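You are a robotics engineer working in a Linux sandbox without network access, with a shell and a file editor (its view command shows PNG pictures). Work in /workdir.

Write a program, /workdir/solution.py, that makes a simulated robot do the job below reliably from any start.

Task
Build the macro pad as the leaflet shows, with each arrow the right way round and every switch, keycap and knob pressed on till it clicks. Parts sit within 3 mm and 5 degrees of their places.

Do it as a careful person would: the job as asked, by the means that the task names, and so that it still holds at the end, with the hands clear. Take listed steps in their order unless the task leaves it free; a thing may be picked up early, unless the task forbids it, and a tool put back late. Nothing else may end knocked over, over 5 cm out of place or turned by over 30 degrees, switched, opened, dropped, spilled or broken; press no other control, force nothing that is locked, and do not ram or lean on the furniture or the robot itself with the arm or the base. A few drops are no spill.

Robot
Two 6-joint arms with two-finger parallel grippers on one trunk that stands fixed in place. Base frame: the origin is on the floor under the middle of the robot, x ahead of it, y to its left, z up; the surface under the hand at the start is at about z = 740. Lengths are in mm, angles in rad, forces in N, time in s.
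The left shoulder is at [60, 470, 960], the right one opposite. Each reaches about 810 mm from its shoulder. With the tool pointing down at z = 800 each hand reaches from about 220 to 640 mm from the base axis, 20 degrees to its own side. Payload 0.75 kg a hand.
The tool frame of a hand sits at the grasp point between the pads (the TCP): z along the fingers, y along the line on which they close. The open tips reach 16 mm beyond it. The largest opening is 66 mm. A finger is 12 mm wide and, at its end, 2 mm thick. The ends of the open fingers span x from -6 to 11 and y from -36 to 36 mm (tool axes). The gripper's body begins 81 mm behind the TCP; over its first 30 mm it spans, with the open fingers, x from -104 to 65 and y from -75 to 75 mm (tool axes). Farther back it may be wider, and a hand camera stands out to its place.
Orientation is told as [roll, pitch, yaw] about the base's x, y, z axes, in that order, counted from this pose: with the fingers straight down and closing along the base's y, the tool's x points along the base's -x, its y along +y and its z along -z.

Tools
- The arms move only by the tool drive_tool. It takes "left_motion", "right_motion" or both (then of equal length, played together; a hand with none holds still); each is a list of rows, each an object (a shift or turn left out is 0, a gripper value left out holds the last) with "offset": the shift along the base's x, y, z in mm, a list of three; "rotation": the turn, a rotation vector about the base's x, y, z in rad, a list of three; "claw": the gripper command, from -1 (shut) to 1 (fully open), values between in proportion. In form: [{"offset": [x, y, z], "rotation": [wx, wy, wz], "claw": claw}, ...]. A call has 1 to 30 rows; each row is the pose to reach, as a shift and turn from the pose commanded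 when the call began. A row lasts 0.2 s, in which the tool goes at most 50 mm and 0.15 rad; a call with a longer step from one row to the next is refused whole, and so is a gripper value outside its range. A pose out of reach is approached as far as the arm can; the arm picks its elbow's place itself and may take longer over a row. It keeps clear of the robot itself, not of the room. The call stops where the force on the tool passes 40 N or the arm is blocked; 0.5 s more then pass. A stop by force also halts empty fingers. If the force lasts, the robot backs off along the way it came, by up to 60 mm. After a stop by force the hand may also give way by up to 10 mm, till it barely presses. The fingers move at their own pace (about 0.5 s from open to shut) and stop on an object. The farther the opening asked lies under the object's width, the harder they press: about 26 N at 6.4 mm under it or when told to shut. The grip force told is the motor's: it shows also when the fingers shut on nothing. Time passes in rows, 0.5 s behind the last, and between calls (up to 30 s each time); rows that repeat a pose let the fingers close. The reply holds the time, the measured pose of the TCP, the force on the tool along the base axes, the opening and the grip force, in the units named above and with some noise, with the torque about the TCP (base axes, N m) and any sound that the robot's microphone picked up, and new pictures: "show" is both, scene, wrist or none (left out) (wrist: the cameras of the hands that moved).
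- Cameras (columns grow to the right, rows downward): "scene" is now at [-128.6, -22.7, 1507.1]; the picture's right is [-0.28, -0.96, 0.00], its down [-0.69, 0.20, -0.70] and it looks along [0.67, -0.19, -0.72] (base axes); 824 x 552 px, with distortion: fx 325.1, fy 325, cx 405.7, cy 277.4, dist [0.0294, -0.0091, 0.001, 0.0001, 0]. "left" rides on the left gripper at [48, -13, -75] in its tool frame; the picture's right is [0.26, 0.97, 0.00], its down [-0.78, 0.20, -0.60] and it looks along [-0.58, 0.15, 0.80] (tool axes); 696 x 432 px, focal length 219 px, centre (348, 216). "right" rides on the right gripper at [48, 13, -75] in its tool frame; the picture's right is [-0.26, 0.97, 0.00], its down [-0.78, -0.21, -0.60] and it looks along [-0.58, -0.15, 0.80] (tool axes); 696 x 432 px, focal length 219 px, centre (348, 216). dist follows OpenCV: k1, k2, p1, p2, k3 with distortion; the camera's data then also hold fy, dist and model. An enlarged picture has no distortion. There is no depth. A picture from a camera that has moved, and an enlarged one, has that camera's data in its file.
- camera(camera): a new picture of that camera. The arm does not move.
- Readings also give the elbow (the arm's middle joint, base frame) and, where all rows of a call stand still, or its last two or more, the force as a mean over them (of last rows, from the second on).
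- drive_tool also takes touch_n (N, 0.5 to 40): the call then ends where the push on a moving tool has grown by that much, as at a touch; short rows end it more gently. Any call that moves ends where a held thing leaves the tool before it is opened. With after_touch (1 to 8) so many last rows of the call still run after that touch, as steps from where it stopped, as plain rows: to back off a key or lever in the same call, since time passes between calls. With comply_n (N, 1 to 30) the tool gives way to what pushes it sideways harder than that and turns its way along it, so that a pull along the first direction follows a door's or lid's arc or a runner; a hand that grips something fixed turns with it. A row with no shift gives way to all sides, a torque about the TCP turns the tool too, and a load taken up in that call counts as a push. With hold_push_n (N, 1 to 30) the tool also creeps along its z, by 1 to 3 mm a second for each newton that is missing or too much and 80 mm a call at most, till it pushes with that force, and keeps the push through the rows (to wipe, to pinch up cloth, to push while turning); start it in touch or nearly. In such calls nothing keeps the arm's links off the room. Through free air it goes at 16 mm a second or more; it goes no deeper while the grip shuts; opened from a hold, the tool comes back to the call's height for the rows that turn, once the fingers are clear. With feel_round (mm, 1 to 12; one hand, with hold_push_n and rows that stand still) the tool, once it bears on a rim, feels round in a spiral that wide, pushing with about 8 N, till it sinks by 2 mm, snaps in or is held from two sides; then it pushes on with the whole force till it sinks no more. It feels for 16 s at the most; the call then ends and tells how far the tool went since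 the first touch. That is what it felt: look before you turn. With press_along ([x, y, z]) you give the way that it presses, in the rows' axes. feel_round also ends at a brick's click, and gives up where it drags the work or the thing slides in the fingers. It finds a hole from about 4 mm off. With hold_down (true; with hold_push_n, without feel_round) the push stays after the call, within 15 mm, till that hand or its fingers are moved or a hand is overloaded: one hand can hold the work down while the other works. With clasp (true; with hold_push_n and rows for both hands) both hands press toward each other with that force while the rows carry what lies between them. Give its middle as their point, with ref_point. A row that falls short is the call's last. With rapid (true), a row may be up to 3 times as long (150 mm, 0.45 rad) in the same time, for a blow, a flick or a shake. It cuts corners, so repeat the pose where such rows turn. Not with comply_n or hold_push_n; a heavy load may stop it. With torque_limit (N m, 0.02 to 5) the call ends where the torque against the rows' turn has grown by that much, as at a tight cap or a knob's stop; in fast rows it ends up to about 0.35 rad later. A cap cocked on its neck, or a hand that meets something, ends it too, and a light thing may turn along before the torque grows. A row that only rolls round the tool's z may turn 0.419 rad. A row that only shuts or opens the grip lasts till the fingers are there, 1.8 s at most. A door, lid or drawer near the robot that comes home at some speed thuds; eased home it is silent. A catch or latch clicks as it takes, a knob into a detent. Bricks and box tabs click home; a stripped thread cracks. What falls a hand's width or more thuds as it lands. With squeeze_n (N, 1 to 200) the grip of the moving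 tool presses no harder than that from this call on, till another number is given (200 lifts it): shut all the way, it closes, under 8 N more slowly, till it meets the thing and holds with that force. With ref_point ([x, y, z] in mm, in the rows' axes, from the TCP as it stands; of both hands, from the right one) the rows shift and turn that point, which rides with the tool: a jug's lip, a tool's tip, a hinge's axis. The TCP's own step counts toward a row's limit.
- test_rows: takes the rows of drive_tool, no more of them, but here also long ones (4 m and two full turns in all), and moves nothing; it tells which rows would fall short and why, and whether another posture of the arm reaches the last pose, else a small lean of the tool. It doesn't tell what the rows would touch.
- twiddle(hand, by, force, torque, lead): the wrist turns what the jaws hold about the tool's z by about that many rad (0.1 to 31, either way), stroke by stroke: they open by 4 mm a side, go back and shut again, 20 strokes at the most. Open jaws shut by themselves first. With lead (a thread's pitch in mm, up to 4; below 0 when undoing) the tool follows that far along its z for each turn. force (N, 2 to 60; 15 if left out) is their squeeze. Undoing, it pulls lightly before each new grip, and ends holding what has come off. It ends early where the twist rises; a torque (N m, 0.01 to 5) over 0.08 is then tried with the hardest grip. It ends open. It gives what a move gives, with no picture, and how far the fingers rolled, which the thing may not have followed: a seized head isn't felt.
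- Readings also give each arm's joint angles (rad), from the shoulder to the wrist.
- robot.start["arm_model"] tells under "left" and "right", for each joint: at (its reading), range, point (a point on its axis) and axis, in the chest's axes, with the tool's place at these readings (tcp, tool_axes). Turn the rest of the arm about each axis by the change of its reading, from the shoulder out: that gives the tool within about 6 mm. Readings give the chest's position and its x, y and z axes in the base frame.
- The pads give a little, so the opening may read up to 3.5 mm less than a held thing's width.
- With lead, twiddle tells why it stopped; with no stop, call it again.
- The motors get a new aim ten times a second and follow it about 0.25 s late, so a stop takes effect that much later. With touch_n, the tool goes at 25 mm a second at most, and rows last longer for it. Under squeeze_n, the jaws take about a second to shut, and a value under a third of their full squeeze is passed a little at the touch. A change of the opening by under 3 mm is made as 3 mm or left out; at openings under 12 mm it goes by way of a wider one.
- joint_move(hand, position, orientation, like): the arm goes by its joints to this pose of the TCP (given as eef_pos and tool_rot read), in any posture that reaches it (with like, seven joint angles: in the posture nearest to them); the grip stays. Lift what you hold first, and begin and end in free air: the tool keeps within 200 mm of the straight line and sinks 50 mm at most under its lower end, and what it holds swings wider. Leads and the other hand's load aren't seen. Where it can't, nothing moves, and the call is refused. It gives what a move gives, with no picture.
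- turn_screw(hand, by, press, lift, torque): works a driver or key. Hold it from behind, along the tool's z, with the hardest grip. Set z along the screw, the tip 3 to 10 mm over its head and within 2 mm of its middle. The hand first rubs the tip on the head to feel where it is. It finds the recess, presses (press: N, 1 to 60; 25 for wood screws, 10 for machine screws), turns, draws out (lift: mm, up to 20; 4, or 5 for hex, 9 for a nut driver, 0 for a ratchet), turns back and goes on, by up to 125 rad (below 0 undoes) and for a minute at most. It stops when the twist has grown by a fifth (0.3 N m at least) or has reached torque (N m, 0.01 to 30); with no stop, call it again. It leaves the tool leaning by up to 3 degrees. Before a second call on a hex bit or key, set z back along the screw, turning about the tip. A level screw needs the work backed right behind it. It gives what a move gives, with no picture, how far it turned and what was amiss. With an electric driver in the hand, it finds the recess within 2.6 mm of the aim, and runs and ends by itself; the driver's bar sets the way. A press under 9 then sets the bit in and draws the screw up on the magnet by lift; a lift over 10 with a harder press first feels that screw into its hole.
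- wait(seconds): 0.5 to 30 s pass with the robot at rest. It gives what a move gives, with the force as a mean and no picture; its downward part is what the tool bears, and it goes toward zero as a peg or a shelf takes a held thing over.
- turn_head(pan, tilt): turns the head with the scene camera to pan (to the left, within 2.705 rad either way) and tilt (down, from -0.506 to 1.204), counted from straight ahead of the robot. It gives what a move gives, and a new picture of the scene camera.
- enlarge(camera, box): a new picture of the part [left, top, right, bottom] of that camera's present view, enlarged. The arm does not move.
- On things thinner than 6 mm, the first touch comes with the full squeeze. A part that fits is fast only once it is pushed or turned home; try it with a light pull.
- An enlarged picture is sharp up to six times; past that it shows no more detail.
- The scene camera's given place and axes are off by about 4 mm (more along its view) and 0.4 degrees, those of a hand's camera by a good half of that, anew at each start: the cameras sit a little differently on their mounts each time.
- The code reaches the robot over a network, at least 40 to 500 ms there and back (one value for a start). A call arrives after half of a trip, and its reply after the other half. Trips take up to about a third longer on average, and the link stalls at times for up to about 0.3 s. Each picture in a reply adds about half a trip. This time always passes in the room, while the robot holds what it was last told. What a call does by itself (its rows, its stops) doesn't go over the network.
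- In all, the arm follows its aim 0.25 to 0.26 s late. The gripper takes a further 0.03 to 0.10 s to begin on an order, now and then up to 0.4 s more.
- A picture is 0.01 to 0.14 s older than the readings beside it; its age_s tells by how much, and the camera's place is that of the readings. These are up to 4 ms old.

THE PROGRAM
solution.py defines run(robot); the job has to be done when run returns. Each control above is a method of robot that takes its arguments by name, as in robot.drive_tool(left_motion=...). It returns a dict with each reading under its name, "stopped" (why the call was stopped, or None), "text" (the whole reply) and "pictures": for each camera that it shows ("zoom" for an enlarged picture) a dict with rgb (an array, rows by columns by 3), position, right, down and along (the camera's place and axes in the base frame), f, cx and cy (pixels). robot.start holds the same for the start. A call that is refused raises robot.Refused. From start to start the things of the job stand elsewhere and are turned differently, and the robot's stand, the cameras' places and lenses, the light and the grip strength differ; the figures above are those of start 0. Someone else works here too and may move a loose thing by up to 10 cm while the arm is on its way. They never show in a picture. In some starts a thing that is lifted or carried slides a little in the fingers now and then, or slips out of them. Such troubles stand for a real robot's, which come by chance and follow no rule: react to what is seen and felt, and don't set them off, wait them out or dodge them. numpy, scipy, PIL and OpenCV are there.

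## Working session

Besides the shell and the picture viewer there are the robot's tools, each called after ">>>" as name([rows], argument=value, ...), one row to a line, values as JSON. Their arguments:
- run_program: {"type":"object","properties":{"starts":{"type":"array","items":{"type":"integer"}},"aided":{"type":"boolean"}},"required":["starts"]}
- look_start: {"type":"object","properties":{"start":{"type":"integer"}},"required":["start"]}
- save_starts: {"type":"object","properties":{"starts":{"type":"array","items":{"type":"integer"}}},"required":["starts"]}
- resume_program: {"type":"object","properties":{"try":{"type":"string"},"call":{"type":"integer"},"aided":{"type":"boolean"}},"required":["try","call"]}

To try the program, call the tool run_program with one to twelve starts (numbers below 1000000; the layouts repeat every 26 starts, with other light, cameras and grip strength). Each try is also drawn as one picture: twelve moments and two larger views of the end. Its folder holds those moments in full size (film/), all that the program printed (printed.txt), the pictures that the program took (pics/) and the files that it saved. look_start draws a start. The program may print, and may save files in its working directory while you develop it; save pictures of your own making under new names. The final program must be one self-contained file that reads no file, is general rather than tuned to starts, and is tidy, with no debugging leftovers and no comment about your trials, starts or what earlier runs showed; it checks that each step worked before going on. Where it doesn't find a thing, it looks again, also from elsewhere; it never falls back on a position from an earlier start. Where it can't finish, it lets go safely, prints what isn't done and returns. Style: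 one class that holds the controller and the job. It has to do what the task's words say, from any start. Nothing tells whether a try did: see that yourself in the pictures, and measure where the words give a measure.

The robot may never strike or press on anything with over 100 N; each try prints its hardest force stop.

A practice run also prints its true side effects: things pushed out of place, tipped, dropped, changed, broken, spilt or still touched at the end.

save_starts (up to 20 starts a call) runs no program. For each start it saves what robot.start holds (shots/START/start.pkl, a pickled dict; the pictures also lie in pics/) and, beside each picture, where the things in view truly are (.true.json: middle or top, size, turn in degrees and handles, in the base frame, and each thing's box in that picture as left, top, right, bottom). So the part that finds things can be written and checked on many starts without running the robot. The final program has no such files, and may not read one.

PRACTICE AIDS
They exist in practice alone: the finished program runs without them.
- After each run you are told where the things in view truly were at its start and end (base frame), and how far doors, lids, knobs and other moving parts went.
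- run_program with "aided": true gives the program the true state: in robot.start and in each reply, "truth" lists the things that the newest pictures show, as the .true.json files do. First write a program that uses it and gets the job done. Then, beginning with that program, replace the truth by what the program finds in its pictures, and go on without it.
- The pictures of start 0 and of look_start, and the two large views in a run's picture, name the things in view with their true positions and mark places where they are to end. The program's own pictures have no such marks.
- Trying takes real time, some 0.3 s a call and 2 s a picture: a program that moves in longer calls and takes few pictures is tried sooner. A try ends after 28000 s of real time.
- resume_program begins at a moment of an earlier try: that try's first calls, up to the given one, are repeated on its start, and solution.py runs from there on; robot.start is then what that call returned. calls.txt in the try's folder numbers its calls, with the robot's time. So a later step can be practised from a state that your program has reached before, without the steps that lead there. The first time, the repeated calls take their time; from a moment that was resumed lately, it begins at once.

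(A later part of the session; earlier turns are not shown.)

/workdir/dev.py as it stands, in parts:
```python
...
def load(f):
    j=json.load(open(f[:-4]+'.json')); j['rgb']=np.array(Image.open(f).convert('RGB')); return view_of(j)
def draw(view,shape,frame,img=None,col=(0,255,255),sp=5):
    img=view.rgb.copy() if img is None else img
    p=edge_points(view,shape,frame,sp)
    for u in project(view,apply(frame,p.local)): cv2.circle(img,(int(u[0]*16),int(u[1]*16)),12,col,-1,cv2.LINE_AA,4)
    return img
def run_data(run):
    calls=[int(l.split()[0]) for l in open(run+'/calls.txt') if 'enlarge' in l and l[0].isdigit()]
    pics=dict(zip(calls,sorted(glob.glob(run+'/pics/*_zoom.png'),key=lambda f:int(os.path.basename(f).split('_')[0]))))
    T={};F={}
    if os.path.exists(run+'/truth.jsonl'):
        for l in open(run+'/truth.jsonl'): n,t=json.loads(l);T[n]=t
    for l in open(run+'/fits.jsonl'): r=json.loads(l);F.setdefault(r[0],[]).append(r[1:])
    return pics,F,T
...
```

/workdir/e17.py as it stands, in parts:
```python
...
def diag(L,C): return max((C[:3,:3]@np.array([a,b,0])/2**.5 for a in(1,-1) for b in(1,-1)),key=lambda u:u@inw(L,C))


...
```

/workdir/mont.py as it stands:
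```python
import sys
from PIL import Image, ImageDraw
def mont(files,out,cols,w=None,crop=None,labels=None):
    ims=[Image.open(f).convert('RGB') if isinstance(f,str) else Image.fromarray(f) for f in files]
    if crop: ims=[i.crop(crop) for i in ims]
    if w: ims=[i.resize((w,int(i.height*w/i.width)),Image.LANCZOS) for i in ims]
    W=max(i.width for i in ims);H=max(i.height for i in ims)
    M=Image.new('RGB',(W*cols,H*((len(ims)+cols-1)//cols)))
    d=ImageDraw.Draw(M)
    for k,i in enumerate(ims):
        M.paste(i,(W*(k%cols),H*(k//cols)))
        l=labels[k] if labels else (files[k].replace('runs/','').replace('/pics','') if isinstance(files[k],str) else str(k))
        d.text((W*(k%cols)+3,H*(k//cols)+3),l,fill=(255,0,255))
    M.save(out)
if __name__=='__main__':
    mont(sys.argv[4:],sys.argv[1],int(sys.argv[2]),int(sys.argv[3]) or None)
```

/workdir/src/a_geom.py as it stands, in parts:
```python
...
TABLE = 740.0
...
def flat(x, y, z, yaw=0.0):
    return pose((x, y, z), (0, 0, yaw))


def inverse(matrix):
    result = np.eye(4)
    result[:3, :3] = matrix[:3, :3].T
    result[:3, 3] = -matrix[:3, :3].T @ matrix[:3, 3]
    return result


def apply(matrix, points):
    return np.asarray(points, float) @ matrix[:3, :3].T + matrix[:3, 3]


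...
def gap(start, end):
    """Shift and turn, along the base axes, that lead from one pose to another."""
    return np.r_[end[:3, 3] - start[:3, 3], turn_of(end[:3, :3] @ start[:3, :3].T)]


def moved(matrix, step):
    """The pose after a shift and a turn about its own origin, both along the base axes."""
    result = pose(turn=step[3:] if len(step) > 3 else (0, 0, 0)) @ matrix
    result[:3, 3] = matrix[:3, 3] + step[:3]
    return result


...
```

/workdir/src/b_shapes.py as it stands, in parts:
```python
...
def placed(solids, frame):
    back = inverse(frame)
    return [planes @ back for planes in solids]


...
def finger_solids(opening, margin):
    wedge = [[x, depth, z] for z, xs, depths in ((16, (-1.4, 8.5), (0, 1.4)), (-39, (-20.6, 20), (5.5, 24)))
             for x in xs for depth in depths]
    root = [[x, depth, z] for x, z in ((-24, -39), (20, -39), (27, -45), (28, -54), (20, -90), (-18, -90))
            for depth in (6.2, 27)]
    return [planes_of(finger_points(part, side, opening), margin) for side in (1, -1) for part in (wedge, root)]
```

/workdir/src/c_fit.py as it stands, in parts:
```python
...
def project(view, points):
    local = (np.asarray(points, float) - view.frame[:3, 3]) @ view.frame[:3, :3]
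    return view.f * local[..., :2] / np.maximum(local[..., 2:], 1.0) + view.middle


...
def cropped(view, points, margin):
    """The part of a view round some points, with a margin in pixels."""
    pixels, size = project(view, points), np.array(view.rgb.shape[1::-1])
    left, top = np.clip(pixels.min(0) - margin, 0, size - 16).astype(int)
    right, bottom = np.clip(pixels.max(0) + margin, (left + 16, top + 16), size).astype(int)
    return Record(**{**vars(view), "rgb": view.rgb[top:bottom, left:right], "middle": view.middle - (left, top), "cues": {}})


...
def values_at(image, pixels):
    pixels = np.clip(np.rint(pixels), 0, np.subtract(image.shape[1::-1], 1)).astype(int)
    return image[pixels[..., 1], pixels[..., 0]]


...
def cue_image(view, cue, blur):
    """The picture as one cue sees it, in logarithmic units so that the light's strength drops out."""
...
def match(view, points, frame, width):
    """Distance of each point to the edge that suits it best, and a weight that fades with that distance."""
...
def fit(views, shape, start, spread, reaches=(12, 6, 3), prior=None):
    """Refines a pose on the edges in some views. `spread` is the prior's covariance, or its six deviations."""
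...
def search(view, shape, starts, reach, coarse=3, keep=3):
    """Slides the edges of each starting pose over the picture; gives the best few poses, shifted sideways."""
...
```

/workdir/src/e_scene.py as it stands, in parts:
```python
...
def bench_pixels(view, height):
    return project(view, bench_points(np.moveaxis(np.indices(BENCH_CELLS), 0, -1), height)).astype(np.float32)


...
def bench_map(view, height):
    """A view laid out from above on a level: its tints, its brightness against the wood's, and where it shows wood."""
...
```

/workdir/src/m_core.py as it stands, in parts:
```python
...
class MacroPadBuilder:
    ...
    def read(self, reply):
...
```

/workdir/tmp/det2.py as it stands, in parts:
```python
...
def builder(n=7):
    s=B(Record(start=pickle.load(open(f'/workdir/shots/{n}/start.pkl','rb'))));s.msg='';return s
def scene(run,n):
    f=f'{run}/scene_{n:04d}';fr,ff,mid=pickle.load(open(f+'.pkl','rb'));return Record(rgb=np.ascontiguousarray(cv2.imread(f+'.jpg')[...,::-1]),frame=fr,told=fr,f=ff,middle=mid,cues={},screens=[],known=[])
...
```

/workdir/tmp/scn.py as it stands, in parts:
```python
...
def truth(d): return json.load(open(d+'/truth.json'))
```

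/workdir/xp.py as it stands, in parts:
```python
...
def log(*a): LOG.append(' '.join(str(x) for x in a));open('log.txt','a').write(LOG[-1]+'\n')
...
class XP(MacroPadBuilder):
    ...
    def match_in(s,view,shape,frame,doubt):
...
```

```bash
cd /workdir && cat > tmp/t7.py <<'E'
import sys,re;sys.path.insert(0,'/workdir/tmp');sys.path.insert(0,'/workdir')
from det2 import *
def cases(run,calls=None):
    pics,F,T=run_data(run);log=open(run+'/log.txt').read().split('\n');op=66;out=[]
    s=builder();k={}
    for l in log:
        m=re.search(r' o ([\d.]+)$',l)
        if m: op=float(m[1])
        m=re.match(r'\s+fit (\d+) (\d+) ([\d.]+) (\d+) \[(.*)\] sd \[(.*)\]',l)
        if m:
            n=int(m[1]);i=k[n]=k.get(n,-1)+1
            if calls and n not in calls or int(m[2]) not in(86,112,36): continue
            g=np.array(m[5].split(),float);g[3:]=np.radians(g[3:]);sd=np.array(m[6].split(),float);sd[3:]=np.radians(sd[3:])
            v=load(pics[n]);v.frame=np.array(F[n][i][3]);found=v.frame@np.array(F[n][i][2])
            h=s.hands[0];v.screens=placed(finger_solids(op,1.5),v.frame@inverse(h.told_mount))
            yield n,{86:s.pad,112:s.board,36:s.plate}[int(m[2])],v,moved(found,-g),sd,float(m[3])
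if __name__=='__main__':
    s=builder();ims=[]
    for n,t,v,prior,sd,sc in cases('runs/041_start109',[24,26,47,56]):
        for mult in (1,3):
            best=None
            for dz in (0,-4,4):
                f=s.match_in(v,t.shape,moved(prior,np.r_[dz*v.frame[:3,2],0,0,0]),np.diag((sd*mult)**2))
                g=gap(prior,f.frame);print(n,t.name,sc,mult,dz,round(f.score,2),f.count,np.r_[g[:3],np.degrees(g[3:])].round(1))
                if best is None or f.score>best.score: best=f
        ims.append(draw(v,t.shape,best.frame))
    mont(ims,'tmp/m.png',2,696)
E
python3 tmp/t7.py
```

```text
24 case 0.44 1 0 0.44 663 [ 2.5 -2.4  3.4 -1.1 -0.8 -0. ]
24 case 0.44 1 -4 0.44 664 [ 2.5 -2.4  3.5 -1.  -0.8  0. ]
24 case 0.44 1 4 0.5 632 [ 5.  -1.7 -3.1 -1.6  1.  -0. ]
24 case 0.44 3 0 0.52 660 [ 1.6 -2.5  1.2 -2.2  2.2  0.1]
24 case 0.44 3 -4 0.45 662 [ 2.8 -2.5  3.3 -1.5 -1.2 -0.3]
24 case 0.44 3 4 0.51 633 [ 5.2 -1.7 -3.2 -1.9  0.8 -0.3]
26 board 0.44 1 0 0.44 582 [ 6.3 -4.6  2.6 -2.2  2.   0.2]
26 board 0.44 1 -4 0.38 580 [ 8.4  1.3  2.6 -2.3  1.2  0.3]
26 board 0.44 1 4 0.67 587 [ 4.6 -9.   3.1 -2.6  2.4  0.2]
26 board 0.44 3 0 0.68 586 [ 4.6 -9.   3.1 -2.5  2.8  0.1]
26 board 0.44 3 -4 0.68 587 [ 4.6 -9.   3.1 -2.5  2.8  0.1]
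26 board 0.44 3 4 0.68 586 [ 4.6 -9.   3.1 -2.5  2.8  0.1]
47 case 0.44 1 0 0.45 791 [ 5.3 -2.7  5.7 -0.1  0.5  0.1]
47 case 0.44 1 -4 0.35 842 [ 4.5  2.1  7.3 -0.8  0.4  0.1]
47 case 0.44 1 4 0.51 765 [ 6.1 -4.1  0.9 -0.4  1.  -0. ]
47 case 0.44 3 0 0.45 797 [ 5.1 -2.3  6.5  0.2  0.7  0.2]
47 case 0.44 3 -4 0.37 843 [ 4.4  2.   7.6 -1.2  0.8  0. ]
47 case 0.44 3 4 0.58 768 [ 5.4 -4.5  2.8 -1.8  2.  -0.2]
56 case 0.5 1 0 0.46 615 [-1.8 -0.9 -1.  -0.3  0.1 -1. ]
56 case 0.5 1 -4 0.45 615 [-1.8 -1.1 -0.8 -0.3  0.1 -1. ]
56 case 0.5 1 4 0.39 623 [-3.2 -1.2 -2.   0.1  0.4 -1.2]
56 case 0.5 3 0 0.57 613 [-2.9 -0.2 -4.1  0.2  2.6 -0.7]
56 case 0.5 3 -4 0.54 617 [-2.3 -0.5 -2.7 -0.   1.4 -0.8]
56 case 0.5 3 4 0.44 619 [-3.  -0.4 -4.2  1.4  2.1 -1.7]
```

View /workdir/tmp/m.png

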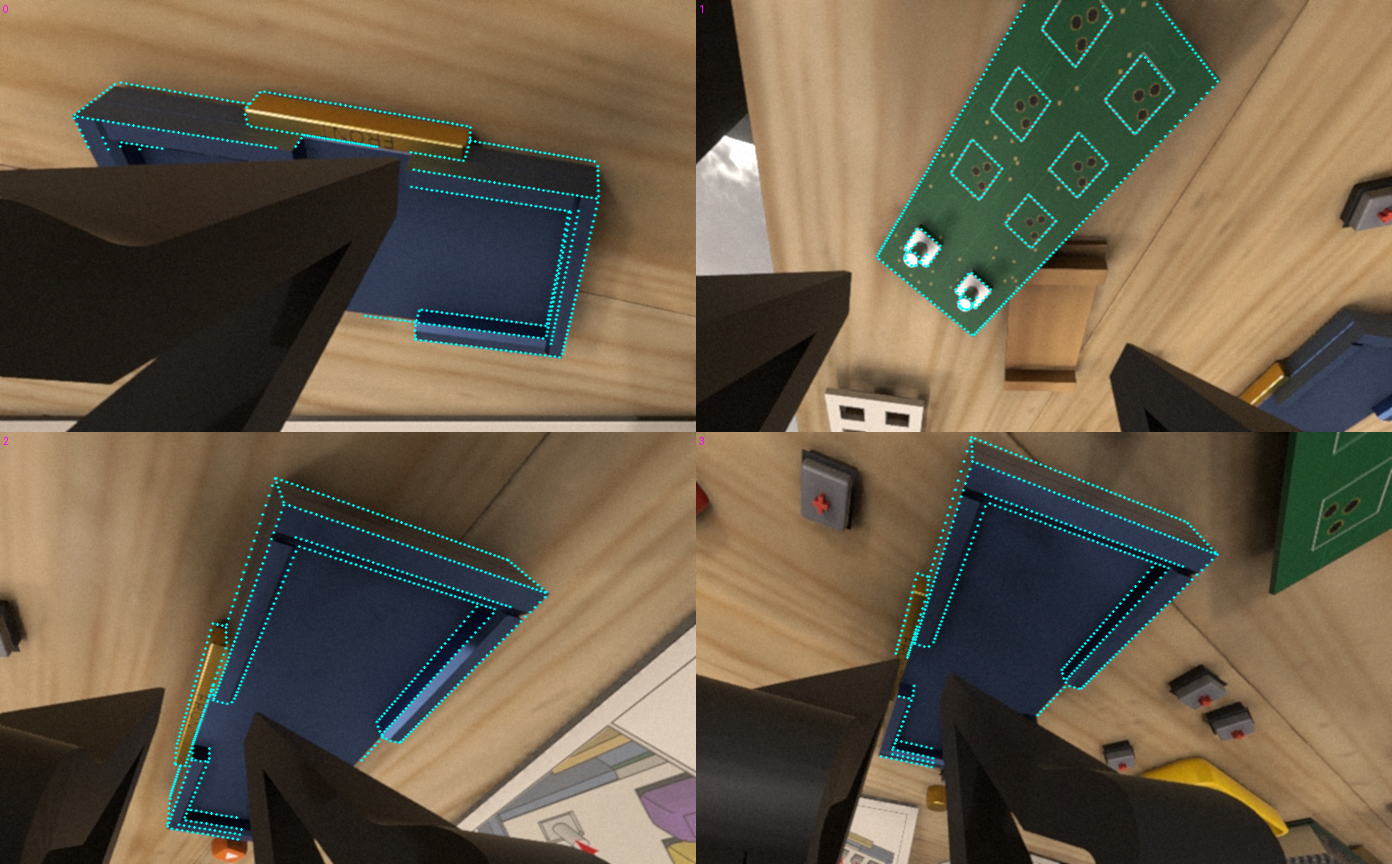

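```bash
cd /workdir && cat > tmp/t8.py <<'E'
import sys;sys.path.insert(0,'/workdir/tmp')
from t7 import *
s=builder();ims=[]
for n,t,v,prior,sd,sc in cases('runs/041_start109',[14,22]):
    f0=s.match_in(v,t.shape,prior,np.diag(sd**2));g=gap(prior,f0.frame);print(n,sc,round(f0.score,2),np.r_[g[:3],np.degrees(g[3:])].round(1))
    best=f0
    for k in range(8):
        st=moved(f0.frame,np.random.randn(6)*[0.5,0.5,2,0.04,0.04,0.003])
        f=fit([v],t.shape,st,[10,10,10,0.2,0.2,0.2],(9,5,3,3));g=gap(prior,f.frame);print('   ',round(f.score,2),np.r_[g[:3],np.degrees(g[3:])].round(1),np.degrees(np.sqrt(np.diag(np.linalg.inv(f.firmness)))[3:]).round(2))
        if f.score>best.score: best=f
    for f in (f0,best):
        c=cropped(v,apply(f.frame,t.shape.corners),10);im=draw(c,t.shape,f.frame,sp=7);ims.append(cv2.resize(im,None,fx=2,fy=2))
mont(ims,'tmp/m.png',4,400)
E
python3 tmp/t8.py; grep -E '^\[1[0-9],|^\[2[0-9],' runs/041_start109/truth.jsonl | head -1 | python3 -c "
import sys,json
n,t=json.loads(sys.stdin.read())
print([x for x in t if 'plate' in x['name']])"
```

```text
14 0.77 0.77 [12.  -1.1 -1.8 -0.5 -2.4  1.3]
    0.77 [12.  -1.1 -1.8 -0.5 -2.6  1.3] [0.69 1.04 0.21]
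    0.77 [12.  -1.1 -1.8 -0.5 -2.6  1.3] [0.69 1.04 0.21]
    0.77 [12.  -1.1 -1.8 -0.5 -2.6  1.3] [0.69 1.04 0.21]
    0.77 [12.  -1.1 -1.8 -0.5 -2.6  1.3] [0.69 1.04 0.21]
    0.77 [12.  -1.1 -1.8 -0.5 -2.6  1.3] [0.69 1.04 0.21]
    0.77 [12.  -1.1 -1.8 -0.5 -2.6  1.3] [0.69 1.04 0.21]
    0.77 [12.  -1.1 -1.8 -0.5 -2.6  1.3] [0.69 1.04 0.21]
    0.77 [12.  -1.1 -1.8 -0.5 -2.6  1.3] [0.69 1.04 0.21]
22 0.65 0.67 [ 2.6 12.  -3.4  1.1  5.1  5.2]
    0.68 [ 2.4 12.2 -2.8  1.2  5.8  5.3] [0.46 0.8  0.2 ]
    0.68 [ 2.4 12.2 -2.8  1.2  5.9  5.3] [0.46 0.8  0.2 ]
    0.68 [ 2.4 12.2 -2.7  1.3  5.9  5.3] [0.46 0.8  0.2 ]
    0.68 [ 2.4 12.1 -2.8  1.2  5.8  5.3] [0.46 0.8  0.2 ]
    0.68 [ 2.4 12.2 -2.7  1.3  5.9  5.3] [0.46 0.8  0.2 ]
    0.68 [ 2.4 12.2 -2.7  1.3  5.9  5.3] [0.46 0.79 0.2 ]
    0.68 [ 2.4 12.1 -2.8  1.2  5.8  5.3] [0.46 0.8  0.2 ]
    0.68 [ 2.4 12.2 -2.8  1.2  5.9  5.3] [0.46 0.8  0.2 ]
[{'name': 'switch plate', 'centre': [304.0, -51.0, 756.0], 'size': [124.0, 56.0, 5.0], 'yaw': -85.0, 'tilt': 0, 'foot_top_z': [754.0, 759.0]}]
```

View /workdir/tmp/m.png

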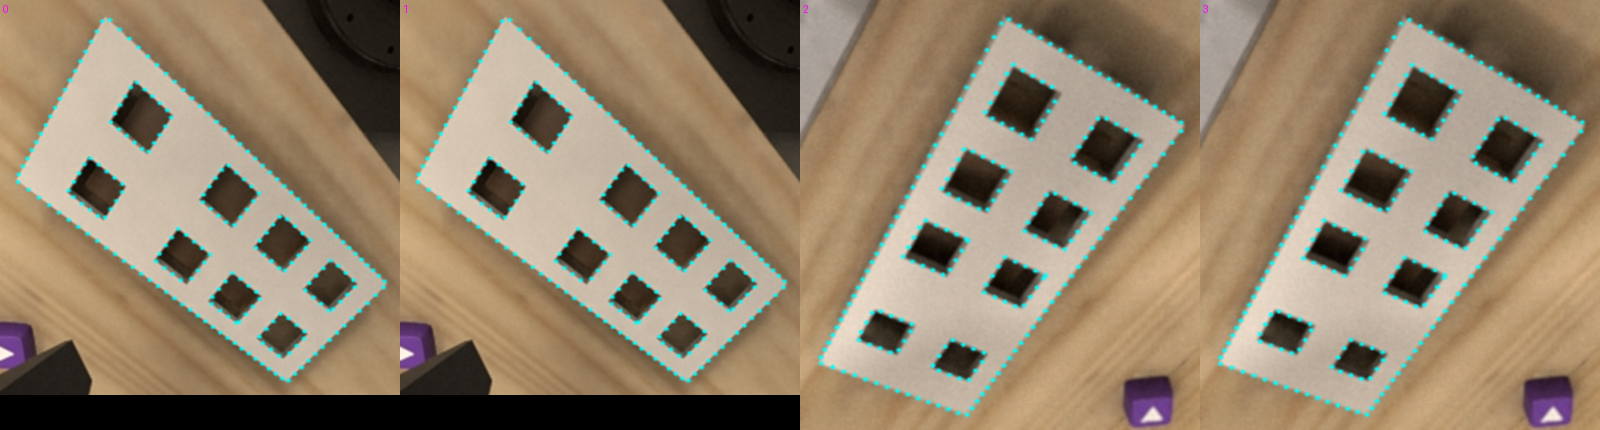

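```bash
cd /workdir && cat > tmp/t9.py <<'E'
import sys;sys.path.insert(0,'/workdir/tmp')
from t7 import *
def cases2(run):
    pics,F,T=run_data(run);log=open(run+'/log.txt').read().split('\n');op=66;k={};shapes={}
    s=builder()
    for t in (s.pad,s.board,s.plate): shapes[len(t.shape.corners)]=t.shape
    for f in sorted(glob.glob(run+'/ck_*.ck'))[:14]:
        sh=pickle.load(open(f,'rb'))['pad'].shape;shapes[len(sh.corners)]=sh
    for l in log:
        m=re.search(r' o ([\d.]+)$',l)
        if m: op=float(m[1])
        m=re.match(r'\s+fit (\d+) (\d+) ([\d.]+) (\d+) \[(.*)\] sd \[(.*)\]',l)
        if m:
            n=int(m[1]);i=k[n]=k.get(n,-1)+1
            if int(m[2]) not in shapes or len(F[n])>1 or float(m[3])>=0.6: continue
            g=np.array(m[5].split(),float);g[3:]=np.radians(g[3:]);sd=np.array(m[6].split(),float);sd[3:]=np.radians(sd[3:])
            v=load(pics[n]);v.frame=np.array(F[n][i][3]);found=v.frame@np.array(F[n][i][2])
            v.screens=placed(finger_solids(op,2.5),v.frame@inverse(s.hands[0].told_mount))
            yield n,shapes[int(m[2])],v,moved(found,-g),sd,float(m[3])
s=builder()
for run in sys.argv[1:]:
  for run in sorted(glob.glob('runs/'+run+'*')):
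    tot=0;tt=0
    for n,shape,v,prior,sd,sc in cases2(run):
        f0=s.match_in(v,shape,prior,np.diag(sd**2));t0=time.time()
        W=[s.match_in(v,shape,moved(prior,np.r_[dz*v.frame[:3,2],0,0,0]),np.diag(sd**2+np.array([2,2,2,0.025,0.025,0.01])**2)) for dz in (-4,4)]
        W.append(fit([v],shape,f0.frame,2*np.diag(sd**2+np.array([2,2,2,0.025,0.025,0.01])**2),(18,9,5,3),prior))
        f=max(W,key=lambda f:f.score);g=gap(f0.frame,f.frame);tot+=1;tt+=time.time()-t0
        if f.score>f0.score+0.025: print(run[5:],n,len(shape.corners),sc,round(f0.score,2),[round(w.score,2) for w in W],np.r_[g[:3],np.degrees(g[3:])].round(1))
    print(run[5:],'n',tot,'time',round(tt/max(tot,1),2),flush=True)
E
(python3 tmp/t9.py 041_start10 041_start113 041_start12 > tmp/o1.txt &  python3 tmp/t9.py 039 > tmp/o2.txt; wait); cat tmp/o1.txt tmp/o2.txt | cut -c1-130
```

```text
041_start105 n 5 time 1.01
041_start107 n 7 time 2.51
041_start108 n 8 time 1.95
041_start109 24 86 0.44 0.45 [0.42, 0.52, 0.45] [ 2.6  0.7 -6.6 -0.8  1.7 -0.3]
041_start109 26 112 0.44 0.44 [0.68, 0.68, 0.43] [-1.7 -4.4  0.5 -0.3  0.6 -0.1]
041_start109 47 86 0.44 0.45 [0.37, 0.53, 0.45] [ 0.5 -1.4 -4.3 -0.5  1.  -0.2]
041_start109 56 86 0.5 0.46 [0.54, 0.44, 0.57] [-1.   0.7 -3.1  0.5  2.5  0.3]
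041_start109 66 86 0.41 0.44 [0.62, 0.33, 0.45] [-3.   0.6  5.9 -1.1  1.6 -0.3]
041_start109 79 86 0.44 0.42 [0.62, 0.34, 0.43] [-1.6  0.6  4.2 -1.5  2.3 -0.7]
041_start109 90 86 0.41 0.48 [0.51, 0.39, 0.51] [ 0.1 -0.  -1.  -0.9  1.4  0.2]
041_start109 103 86 0.46 0.43 [0.43, 0.41, 0.58] [ 0.6 -0.1 -0.6 -2.1  1.3 -0.7]
041_start109 109 86 0.51 0.46 [0.42, 0.55, 0.46] [-1.3  0.4 -2.8 -0.5  2.4  0.7]
041_start109 120 86 0.48 0.49 [0.43, 0.47, 0.59] [ 0.4 -0.2 -0.6 -1.9  0.7 -0.5]
041_start109 131 86 0.47 0.45 [0.42, 0.44, 0.57] [ 0.5 -0.3 -0.7 -2.2  0.9 -0.6]
041_start109 137 86 0.51 0.46 [0.45, 0.55, 0.46] [-1.3  0.4 -2.7 -0.4  2.5  0.7]
041_start109 146 86 0.48 0.44 [0.44, 0.45, 0.55] [ 0.8 -0.3 -1.1 -2.1  0.7 -0.4]
041_start109 157 86 0.49 0.51 [0.56, 0.55, 0.55] [ 0.2  0.1 -0.  -1.1  0.9 -0.5]
041_start109 297 714 0.39 0.39 [0.42, 0.42, 0.42] [-0.1  0.  -0.1  0.2  0.3 -0. ]
041_start109 299 714 0.43 0.4 [0.46, 0.49, 0.44] [ 0.1 -0.  -2.5  0.8  1.5 -0.3]
041_start109 317 714 0.44 0.42 [0.48, 0.54, 0.48] [ 0.2 -0.9 -2.9 -1.6  0.9 -0.1]
041_start109 330 714 0.49 0.48 [0.49, 0.56, 0.48] [-0.8 -0.3 -1.6 -0.4  2.3 -0.2]
041_start109 n 24 time 1.29
041_start113 216 474 0.45 0.46 [0.53, 0.46, 0.46] [-0.2 -0.8  4.2 -1.  -2.2 -0.4]
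041_start113 n 7 time 0.87
041_start120 24 86 0.51 0.49 [0.5, 0.52, 0.49] [ 3.9 -1.6 -7.4  0.3 -0.7 -0.3]
041_start120 97 86 0.52 0.5 [0.43, 0.63, 0.53] [-1.1 -5.3  0.3 -0.4  0.5  0. ]
041_start120 n 7 time 1.15
041_start123 137 198 0.52 0.49 [0.52, 0.53, 0.52] [ 0.1  0.6 -1.   0.8  0.2 -0. ]
041_start123 145 198 0.52 0.44 [0.45, 0.52, 0.52] [ 0.6 -0.5  0.2 -0.7 -1.7 -0.7]
041_start123 n 2 time 0.73
039_start54 n 6 time 2.44
039_start55 n 5 time 1.76
039_start58 n 10 time 2.34
039_start60 16 86 0.16 0.15 [0.24, 0.23, 0.17] [-5.2  0.5  3.3 -1.4  2.5 -0.1]
039_start60 18 112 0.57 0.06 [0.05, 0.09, 0.06] [ 6.8  3.7 31.1 -1.1  2.8 -0.2]
039_start60 24 86 0.17 0.19 [0.18, 0.23, 0.2] [ 5.5  4.3 -8.3 -0.4 -0.8  0. ]
039_start60 50 86 0.11 0.1 [0.12, 0.12, 0.1] [ 2.3  6.4 10.1  1.6  1.2 -0.6]
039_start60 n 7 time 1.18
039_start63 34 86 0.0 0.09 [0.1, 0.06, 0.14] [-1.9 -0.  -0.9 -0.2 -0.4  0.2]
039_start63 47 86 0.0 0.06 [0.1, 0.06, 0.08] [-2.4  1.6  2.7 -0.1  0.4  0.2]
039_start63 71 86 0.54 0.42 [0.47, 0.5, 0.49] [ 2.3 -0.9 -2.7 -0.6  0.1  0.1]
039_start63 82 86 0.57 0.52 [0.59, 0.58, 0.59] [ 0.4 -0.5  0.7 -1.3 -1.  -0.2]
039_start63 n 11 time 1.92
039_start64 161 474 0.56 0.55 [0.59, 0.57, 0.57] [-1.4  0.   1.4 -0.4  1.6 -0. ]
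039_start64 n 9 time 1.58
039_start65 n 5 time 1.27
039_start77 n 4 time 0.69
```

```bash
cd /workdir && awk '/DROP yellow/,/DROP gold/' runs/041_start107/log.txt | grep -vE 'rel|adopt|survey|RECOVER' | cut -c1-190 | sed -n 1,48p; echo; grep -B7 -A3 'passed its limit' runs/041_start123/log.txt | grep -v MISHAP | cut -c1-190
```

```text
[385 906s] DROP yellow 1 [440. -19. 811.]
      drv 386 [-3.1  1.4 -1.3 -0.3  0.1 -0. ] F [-0.5 -1.4  0.2] o 23.0
      drv 387 [-3.1  1.4 -1.3 -0.3  0.1 -0. ] F [-0.9 -1.2  0.2] o 0.0
[387 910s] MISHAP the yellow has slipped out
      drv 388 [-0.7 -1.3  0.3 -0.2  0.1 -0.2] F [ 0.6  0.5 -2. ] o 0.0
      drv 390 [-2.3 -0.6  1.6 -0.3 -0.4 -0.1] F [1.8 0.9 1.3] o 0.0
      drv 399 [-0.4 -0.5 -0.2 -0.  -0.1  0.3] F [0.4 0.1 0.6] o 66.0
     fit 400 1338 0.52 1536 [ 0.8 -0.4 -0.  -0.2  0.2 -0.2] sd [1.3 1.2 0.9 0.3 0.3 0.6]
     spot 400 yellow [444. -27. 767.] [(0.73, 127, 25, '', [439.0, -26.0, 768.0]), (0.47, 132, 45, '', [439.0, -26.0, 768.0]), (0.31, 204, 180, 'R', [440.0, -26.0, 765.0])]
      drv 402 [-0.7 -0.3 -1.8 -0.3  0.2  0.3] F [-0.3  0.4  0.9] o 66.0
     fit 403 1338 0.57 1984 [-1.  -0.5  0.1  0.2 -0.1  0.1] sd [1.2 1.2 0.7 0.3 0.3 0.6]
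     spot 403 yellow [439. -26. 768.] [(0.68, 102, 25, '', [439.0, -26.0, 768.0]), (0.55, 75, 21, '', [440.0, -25.0, 767.0]), (0.48, 86, 78, '', [442.0, -25.0, 766.0])]
     fit 403 72 0.74 128 [ 0. -0.  0. -0.  0. -0.] sd [1.5 1.5 1.5 1.7 1.7 1.7]
     fit 403 72 0.71 96 [-0.   0.4  0.1  0.4  0.3  0.4] sd [1.5 1.5 1.5 1.7 1.7 1.7]
     fit 403 72 0.48 128 [-0.   0.   0.2  0.3  0.1  0.2] sd [1.5 1.5 1.5 1.7 1.7 1.7]
     fit 403 72 0.31 114 [-0.1  0.6  0.4  2.2  0.3 -0.6] sd [1.5 1.5 1.5 1.7 1.7 1.7]
     fit 403 72 0.34 195 [-0.1  0.1 -0.3 -0.7 -0.1  0.3] sd [1.5 1.5 1.5 1.7 1.7 1.7]
     fit 403 72 0.2 156 [-0.   1.1  0.9  0.9  0.3 -0.7] sd [1.5 1.5 1.5 1.7 1.7 1.7]
     fit 403 72 0.41 109 [-0.   0.  -0.6  0.2 -0.1  0. ] sd [1.5 1.5 1.5 1.7 1.7 1.7]
     fit 403 72 0.22 80 [ 1.6  0.9  2.  -0.1  0.3  0.8] sd [1.5 1.5 1.5 1.7 1.7 1.7]
     fit 403 72 0.73 127 [ 0.  -0.4 -0.1 -0.5 -0.3 -0.6] sd [1.5 1.5 1.5 1.7 1.7 1.7]
     fit 403 72 0.69 98 [-0.  -0.   0.  -0.   0.  -0.1] sd [1.5 1.5 1.5 1.7 1.7 1.7]
     fit 403 72 0.32 117 [ 0.4 -0.7 -0.2 -0.4 -0.2 -0.8] sd [1.5 1.5 1.5 1.7 1.7 1.7]
     fit 403 72 0.57 72 [ 0.1  0.1 -0.1 -0.  -0.  -0. ] sd [1.5 1.5 1.5 1.7 1.7 1.7]
     fit 403 72 0.27 81 [-2.1 -0.1  0.1 -0.5 -0.3 -1.4] sd [1.5 1.5 1.5 1.7 1.7 1.7]
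     fit 403 72 0.49 84 [ 0.1  0.1 -0.1  0.   0.   0.1] sd [1.5 1.5 1.5 1.7 1.7 1.7]
     fit 403 72 0.16 133 [ 1.  -2.4 -0.1  0.4 -0.2  0.1] sd [1.5 1.5 1.5 1.7 1.7 1.7]
     fit 403 72 0.42 120 [-0.2 -0.2  0.2  0.3 -0.1 -0.2] sd [1.5 1.5 1.5 1.7 1.7 1.7]
     fit 403 72 0.74 124 [-0. -0.  0. -0.  0. -0.] sd [3.1 3.1 3.1 5.7 5.7 5.7]
     fit 403 72 0.7 96 [0.1 0.4 0.1 0.2 0.1 0.1] sd [0.7 0.7 1.3 0.9 0.9 0.6]
[403 950s] inspect yellow [444. -27. 767.] True ([439.0, -26.0, 768.0], 25) true ([438.0, -26.0, 769.0], 25, 5.0)
[403 950s] take yellow right ROUGH tool tilt 0.21 lean -0.15 cost 26.0 at [441. -24. 763.] -83 tilt 25 stop None
      drv 404 [-0.6 -1.1 -1.4 -0.3  0.3 -0.2] F [-0.2  0.5  0.2] o 41.9
     fit 405 72 0.61 248 [ 0.  -0.6  0.5  0.2 -0.3 -0.1] sd [2.3 2.3 0.8 0.7 0.7 3.5]
      drv 406 [ 0.1 -0.1 -0.5 -0.   0.   0.1] F [-0.7 -0.2  1.3] o 41.9
      drv 407 [ 1.8  1.5  9.3  0.5 -0.5  0.1] F [-3.1 -2.4 14.6] o 42.6
      drv 408 [ 1.7  2.   9.1  0.5 -0.8  0.3] F [-6.8 -7.6 17.8] o 42.6
      drv 409 [ 0.4  2.9  8.9  0.4 -0.3  0.1] F [-5.6 -5.8 20.8] o 42.8
      drv 410 [ 0.5  3.   8.9  0.6 -0.7  0.1] F [-8.6 -8.5 21.9] o 43.0
      drv 411 [ 4.3  6.9  9.9  1.5 -1.5  0.6] F [-0.4  1.9 15.7] o 0.0
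      drv 412 [ 4.6  7.4  9.5  1.6 -1.6  0.5] F [ 2.8  3.4 13.6] o 0.0
[412 983s] MISHAP the fingers have missed the yellow
      drv 413 [-0.2 -0.9 -8.9 -0.4  0.4 -0.4] F [ 0.3  0.  -1.8] o 0.0
      drv 416 [ 0.9  0.4 -3.5  0.1  0.3 -0.4] F [2.6 1.1 0.7] o 0.0
      drv 425 [-1.4 -0.6 -7.  -0.2  0.2  0. ] F [-1.2 -0.9  1.1] o 65.8
     fit 426 1338 0.51 1550 [ 0.6 -0.6  0.2  0.2  0.1 -0.2] sd [1.2 1.2 0.9 0.3 0.3 0.6]
     spot 426 yellow [444. -27. 767.] [(0.73, 125, 24, '', [439.0, -26.0, 768.0]), (0.5, 124, 41, '', [439.0, -26.0, 768.0]), (0.34, 198, 180, 'R', [439.0, -26.0, 765.0])]
      drv 428 [-0.3 -0.6 -2.5  0.   0.1 -0.1] F [0.  0.9 0.5] o 65.8

      drv 90 [-1.5 -1.3 -3.4 -0.1  0.3 -0.2] F [-0.4 -0.6  0.7] o 35.9
     fit 91 71 0.64 242 [-1.   0.8 -2.8 -0.2  0.3 -0.1] sd [2.6 2.7 1.3 0.3 0.4 4.5]
     fit 91 71 0.64 242 [-1.   0.8 -2.8 -0.2  0.3 -0.1] sd [2.6 2.7 1.3 0.3 0.4 4.5]
      drv 92 [ 2.4  1.9  4.   0.2 -0.3 -0.1] F [-0.8 -2.   0.1] o 35.9
      drv 93 [ 0.5  1.6 -0.   0.  -0.1  0.2] F [-2.4 -1.5  2.1] o 35.9
      drv 94 [-0.2  0.7  0.2 -0.1 -0.   0.2] F [-2.9 -1.8  1.7] o 35.9
      drv 95 [ 0.3  0.9 -0.3 -0.1  0.   0.1] F [-2.2 -1.2  0.8] o 17.0
   !! 96 stopped in row 24 (right hand): the force on the tool passed its limit at 43 N (the readings are from after the stop); the commanded pose is now the measured one stopped in row 24 (
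      drv 96 [0. 0. 0. 0. 0. 0.] F [-4.4 -1.6  3.7] o 17.0
[96 180s] RECOVER
      drv 97 [ 4.5  2.5  6.9  0.6 -1.2 -0.4] F [ 0.7 -0.4 -2.6] o 17.0
      drv 100 [-0.8  0.5  0.9  0.  -0.2  0.2] F [1.8 0.5 0.5] o 17.0
--
[394 876s] inspect switch [ 493. -415.  746.] True ([491.0, -420.0, 746.0], 0) true ([492.0, -419.0, 748.0], 0, -134.0)
[394 876s] take switch right  tool tilt 0.3 lean 0.0 cost 2.9 at [ 491. -420.  740.] -44 tilt 0 stop None
      drv 395 [-1.1  0.5 -0.5 -0.  -0.1  0.2] F [0.2 0.2 0.7] o 31.1
     fit 396 120 0.72 363 [ 0.6  0.9  0.1  0.1  0.  -0. ] sd [3.2 3.1 0.7 0.3 0.3 6.7]
      drv 397 [-1.3  2.5  2.8 -0.2  0.1  0.1] F [-9.8  0.3 13.6] o 29.8
      drv 398 [-0.6  2.7  3.   0.1  0.   0.3] F [-15.2   0.4  19.3] o 29.4
      drv 399 [-0.2  2.9  2.6  0.  -0.3  0.2] F [-18.9   0.9  25.2] o 28.8
   !! 400 stopped in row 5 (right hand): the force on the tool passed its limit at 46 N (the readings are from after the stop); the commanded pose is now the measured one stopped in row 5 (r
      drv 400 [0. 0. 0. 0. 0. 0.] F [-9.7 -0.8 10.3] o 29.4
[400 892s] RECOVER
      drv 401 [ 7.2  1.6  5.9  0.6 -1.5  0.3] F [ 0.6 -0.1 -2.5] o 27.9
      drv 403 [-0.6 -0.3  0.6 -0.  -0.   0. ] F [1.9 0.2 1.2] o 27.9
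```

```bash
cd /workdir && grep -vE 'adopt' runs/041_start123/log.txt | awk '/DROP board/,/^\[96 180s\] RECOVER/' | grep -E '^\[' | cut -c1-190; grep -A3 '^\[96 180s\] RECOVER' runs/041_start123/log.txt | cut -c1-150; grep -E '^\[(10[0-9]|11[0-9]) ' runs/041_start123/log.txt | cut -c1-150; ls runs/041_start123/film; ls runs/041_start123/scene*jpg
```

```text
[37 69s] DROP board 0.63 [429.  55. 828.]
[39 72s] MISHAP the board has slipped out
[39 72s] RECOVER
[49 80s] survey missing ['plate']
[49 80s] take board left  tool tilt 0.4 lean -0.05 cost 2.0 at [461.  83. 742.] -156 tilt 7 stop None
[70 126s] laid board [ 0.1 -0.4 -0.2 -0.7  0.2  0.1] True
[78 134s] survey missing ['plate']
[85 141s] survey missing ['plate']
[88 154s] station 80.0 stay [97.6] pad [478. -28.] 166 cpu 4
[88 154s] take orange right  tool tilt 0.3 lean 0.0 cost 6.5 at [ 529. -114.  740.] -64 tilt 0 stop (array([ 484., -256.]), 24)
[96 180s] MISHAP stopped in row 24 (right hand): the force on the tool passed its limit at 43 N (the readings are from after the stop); the commanded pose is now the measured one
[96 180s] RECOVER
[96 180s] RECOVER
      drv 97 [ 4.5  2.5  6.9  0.6 -1.2 -0.4] F [ 0.7 -0.4 -2.6] o 17.0
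      drv 100 [-0.8  0.5  0.9  0.  -0.2  0.2] F [1.8 0.5 0.5] o 17.0
   adopt plate 1 [(0.25, 621.0, -408.0)]
[107 190s] survey missing ['plate']
[107 190s] free spot [ 468. -256.  740.] tilt 0
00_0s.png
01_48s.png
02_104s.png
03_200s.png
04_303s.png
05_453s.png
06_629s.png
07_746s.png
08_899s.png
09_1230s.png
10_1453s.png
11_1713s.png
runs/041_start123/scene_0011.jpg
runs/041_start123/scene_0031.jpg
runs/041_start123/scene_0049.jpg
runs/041_start123/scene_0078.jpg
runs/041_start123/scene_0085.jpg
runs/041_start123/scene_0107.jpg
runs/041_start123/scene_0121.jpg
runs/041_start123/scene_0172.jpg
runs/041_start123/scene_0326.jpg
runs/041_start123/scene_0354.jpg
runs/041_start123/scene_0410.jpg
runs/041_start123/scene_0602.jpg
runs/041_start123/scene_0658.jpg
```

```bash
cd /workdir && python3 mont.py tmp/m.png 1 1400 runs/041_start123/scene_0085.jpg && grep -E '^\s+adopt plate|take plate|laid plate' runs/041_start123/log.txt | cut -c1-160
```

```text
   adopt plate 1 [(0.26, 634.0, -385.0)]
   adopt plate 1 [(0.26, 624.0, -407.0)]
   adopt plate 1 [(0.26, 624.0, -407.0)]
   adopt plate 1 [(0.26, 624.0, -408.0)]
   adopt plate 1 [(0.26, 624.0, -408.0)]
   adopt plate 1 [(0.83, 309.0, -81.0), (0.44, 307.0, -125.0)]
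   adopt plate 1 [(0.25, 621.0, -408.0)]
   adopt plate 1 [(0.25, 621.0, -408.0)]
   adopt plate 1 [(0.83, 309.0, -82.0), (0.44, 306.0, -126.0)]
[145 279s] take plate right  tool tilt 0.15 lean 0.01 cost 6.3 at [309. -82. 755.] -93 tilt 1 stop None
[164 316s] laid plate [ 0.3 -0.  -0.3  0.2 -0.4  0. ] True
```

View /workdir/tmp/m.png

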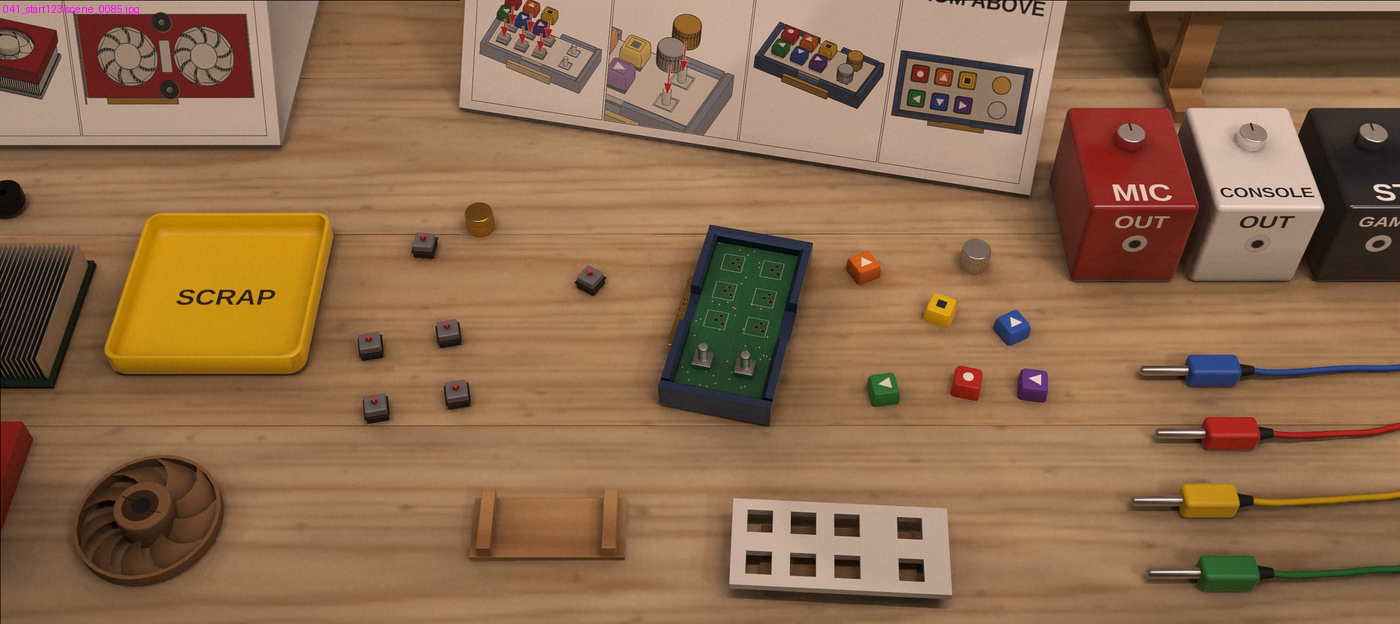

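```bash
cd /workdir && cat > tmp/t10.py <<'E'
import sys;sys.path.insert(0,'/workdir/tmp')
from det2 import *
R=[];seen=set()
for run in sorted(glob.glob('runs/0[234]*_start*')):
    st=run.split('start')[1]
    if st in seen or not os.path.exists(run+'/scene_0011.pkl') or not os.path.exists(run+'/truth.jsonl'): continue
    T=None
    for l in open(run+'/truth.jsonl'):
        n,t=json.loads(l)
        if n>11: break
        for x in t:
            T=T or {};T[x['name']]=x
    if not T: continue
    seen.add(st);v=scene(run,11);b=bench_map(v,TABLE+10)
    wood=np.median(b.tint[b.wood],0);row=[int(st),*wood]
    lg=cue_image(v,0,1.3);base=np.median(cv2.remap(lg,bench_pixels(v,TABLE+10),None,1)[b.wood,1])
    def at(name,local):
        if name not in T: return [np.nan]*3
        x=T[name];p=project(v,apply(flat(*x['centre'],np.radians(x['yaw'])),local));c=np.median(values_at(lg,p),0);return [c[0]-c[1],c[2]-c[1],c[1]-base]
    row+=at('switch plate',[(x,y,2.5) for x in (20,22,56) for y in (-20,0,20)])+at('macro pad case',[(x,y,2) for x in (-30,0,30) for y in (-10,0,10)])+at('keypad circuit board',[(x,y,-7) for x in (-33,-8,20) for y in (-15,0,15)])
    R.append(row)
R=np.array(R);R=R[np.argsort(R[:,1])];np.set_printoptions(precision=2)
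print(len(R));print(R[::3])
for k,n in ((3,'plate'),(6,'case'),(9,'board')):
    ok=~np.isnan(R[:,k]);a=R[ok][:,k:k+2];w=R[ok][:,1:3]
    print(n,'abs',np.median(a,0),a.std(0),'rel',np.median(a-w,0),(a-w).std(0),'light',np.percentile(R[ok][:,k+2],[0,5,50,100]))
print('wood',np.median(R[:,1:3],0),R[:,1:3].std(0),R[:,1:3].min(0),R[:,1:3].max(0));print(R[R[:,0]==123])
E
python3 tmp/t10.py
```

```text
49
[[ 38.     0.08  -0.22  -0.06  -0.01   0.38  -0.26   0.33  -0.73  -0.68  -0.34  -0.36]
 [105.     0.1   -0.25  -0.02  -0.03   0.32  -0.23   0.33  -0.81  -0.66  -0.36  -0.39]
 [ 77.     0.11  -0.18  -0.01   0.02   0.41  -0.23   0.38  -0.78  -0.69  -0.31  -0.45]
 [ 19.     0.13  -0.22   0.01  -0.01   0.31  -0.21   0.36  -0.78  -0.67  -0.36  -0.38]
 [  6.     0.13  -0.27   0.01  -0.06   0.39  -0.2    0.29  -0.82  -0.52  -0.35  -0.4 ]
 [ 81.     0.13  -0.25   0.    -0.03   0.35  -0.21   0.31  -0.77  -0.66  -0.38  -0.35]
 [  3.     0.14  -0.25   0.13  -0.23  -0.09  -0.21   0.29  -0.77  -0.61  -0.36  -0.38]
 [  2.     0.14  -0.23   0.02  -0.03   0.4   -0.21   0.3   -0.75  -0.68  -0.39  -0.42]
 [ 64.     0.15  -0.3    0.02  -0.08   0.38  -0.19   0.26  -0.73  -0.59  -0.4   -0.36]
 [ 10.     0.15  -0.26   0.02  -0.05   0.34  -0.21   0.3   -0.79  -0.43  -0.36  -0.26]
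 [ 82.     0.16  -0.24   0.03  -0.04   0.3   -0.16   0.32  -0.81  -0.5   -0.3   -0.4 ]
 [ 27.     0.16  -0.32   0.04  -0.11   0.34  -0.17   0.25  -0.78  -0.62  -0.43  -0.38]
 [  7.     0.17  -0.32   0.05  -0.1    0.38  -0.14   0.27  -0.82  -0.61  -0.42  -0.48]
 [113.     0.18  -0.25   0.05  -0.05   0.32  -0.16   0.31  -0.74  -0.45  -0.32  -0.3 ]
 [  1.     0.18  -0.26   0.06  -0.05   0.32  -0.16   0.31  -0.78  -0.59  -0.38  -0.36]
 [ 93.     0.19  -0.3    0.07  -0.08   0.3   -0.16   0.28  -0.83  -0.55  -0.41  -0.45]
 [123.     0.26  -0.31   0.14  -0.1    0.33  -0.08   0.25  -0.76  -0.54  -0.44  -0.39]]
plate abs [ 0.03 -0.06] [0.04 0.04] rel [-0.12  0.21] [0.02 0.03] light [-0.09  0.3   0.34  0.41]
case abs [-0.2  0.3] [0.04 0.03] rel [-0.34  0.56] [0.01 0.01] light [-0.83 -0.81 -0.78 -0.72]
board abs [-0.59 -0.36] [0.09 0.05] rel [-0.74 -0.11] [0.09 0.03] light [-0.48 -0.45 -0.37 -0.24]
wood [ 0.15 -0.26] [0.03 0.03] [ 0.08 -0.32] [ 0.26 -0.18]
[[123.     0.26  -0.31   0.14  -0.1    0.33  -0.08   0.25  -0.76  -0.54  -0.44  -0.39]]
```

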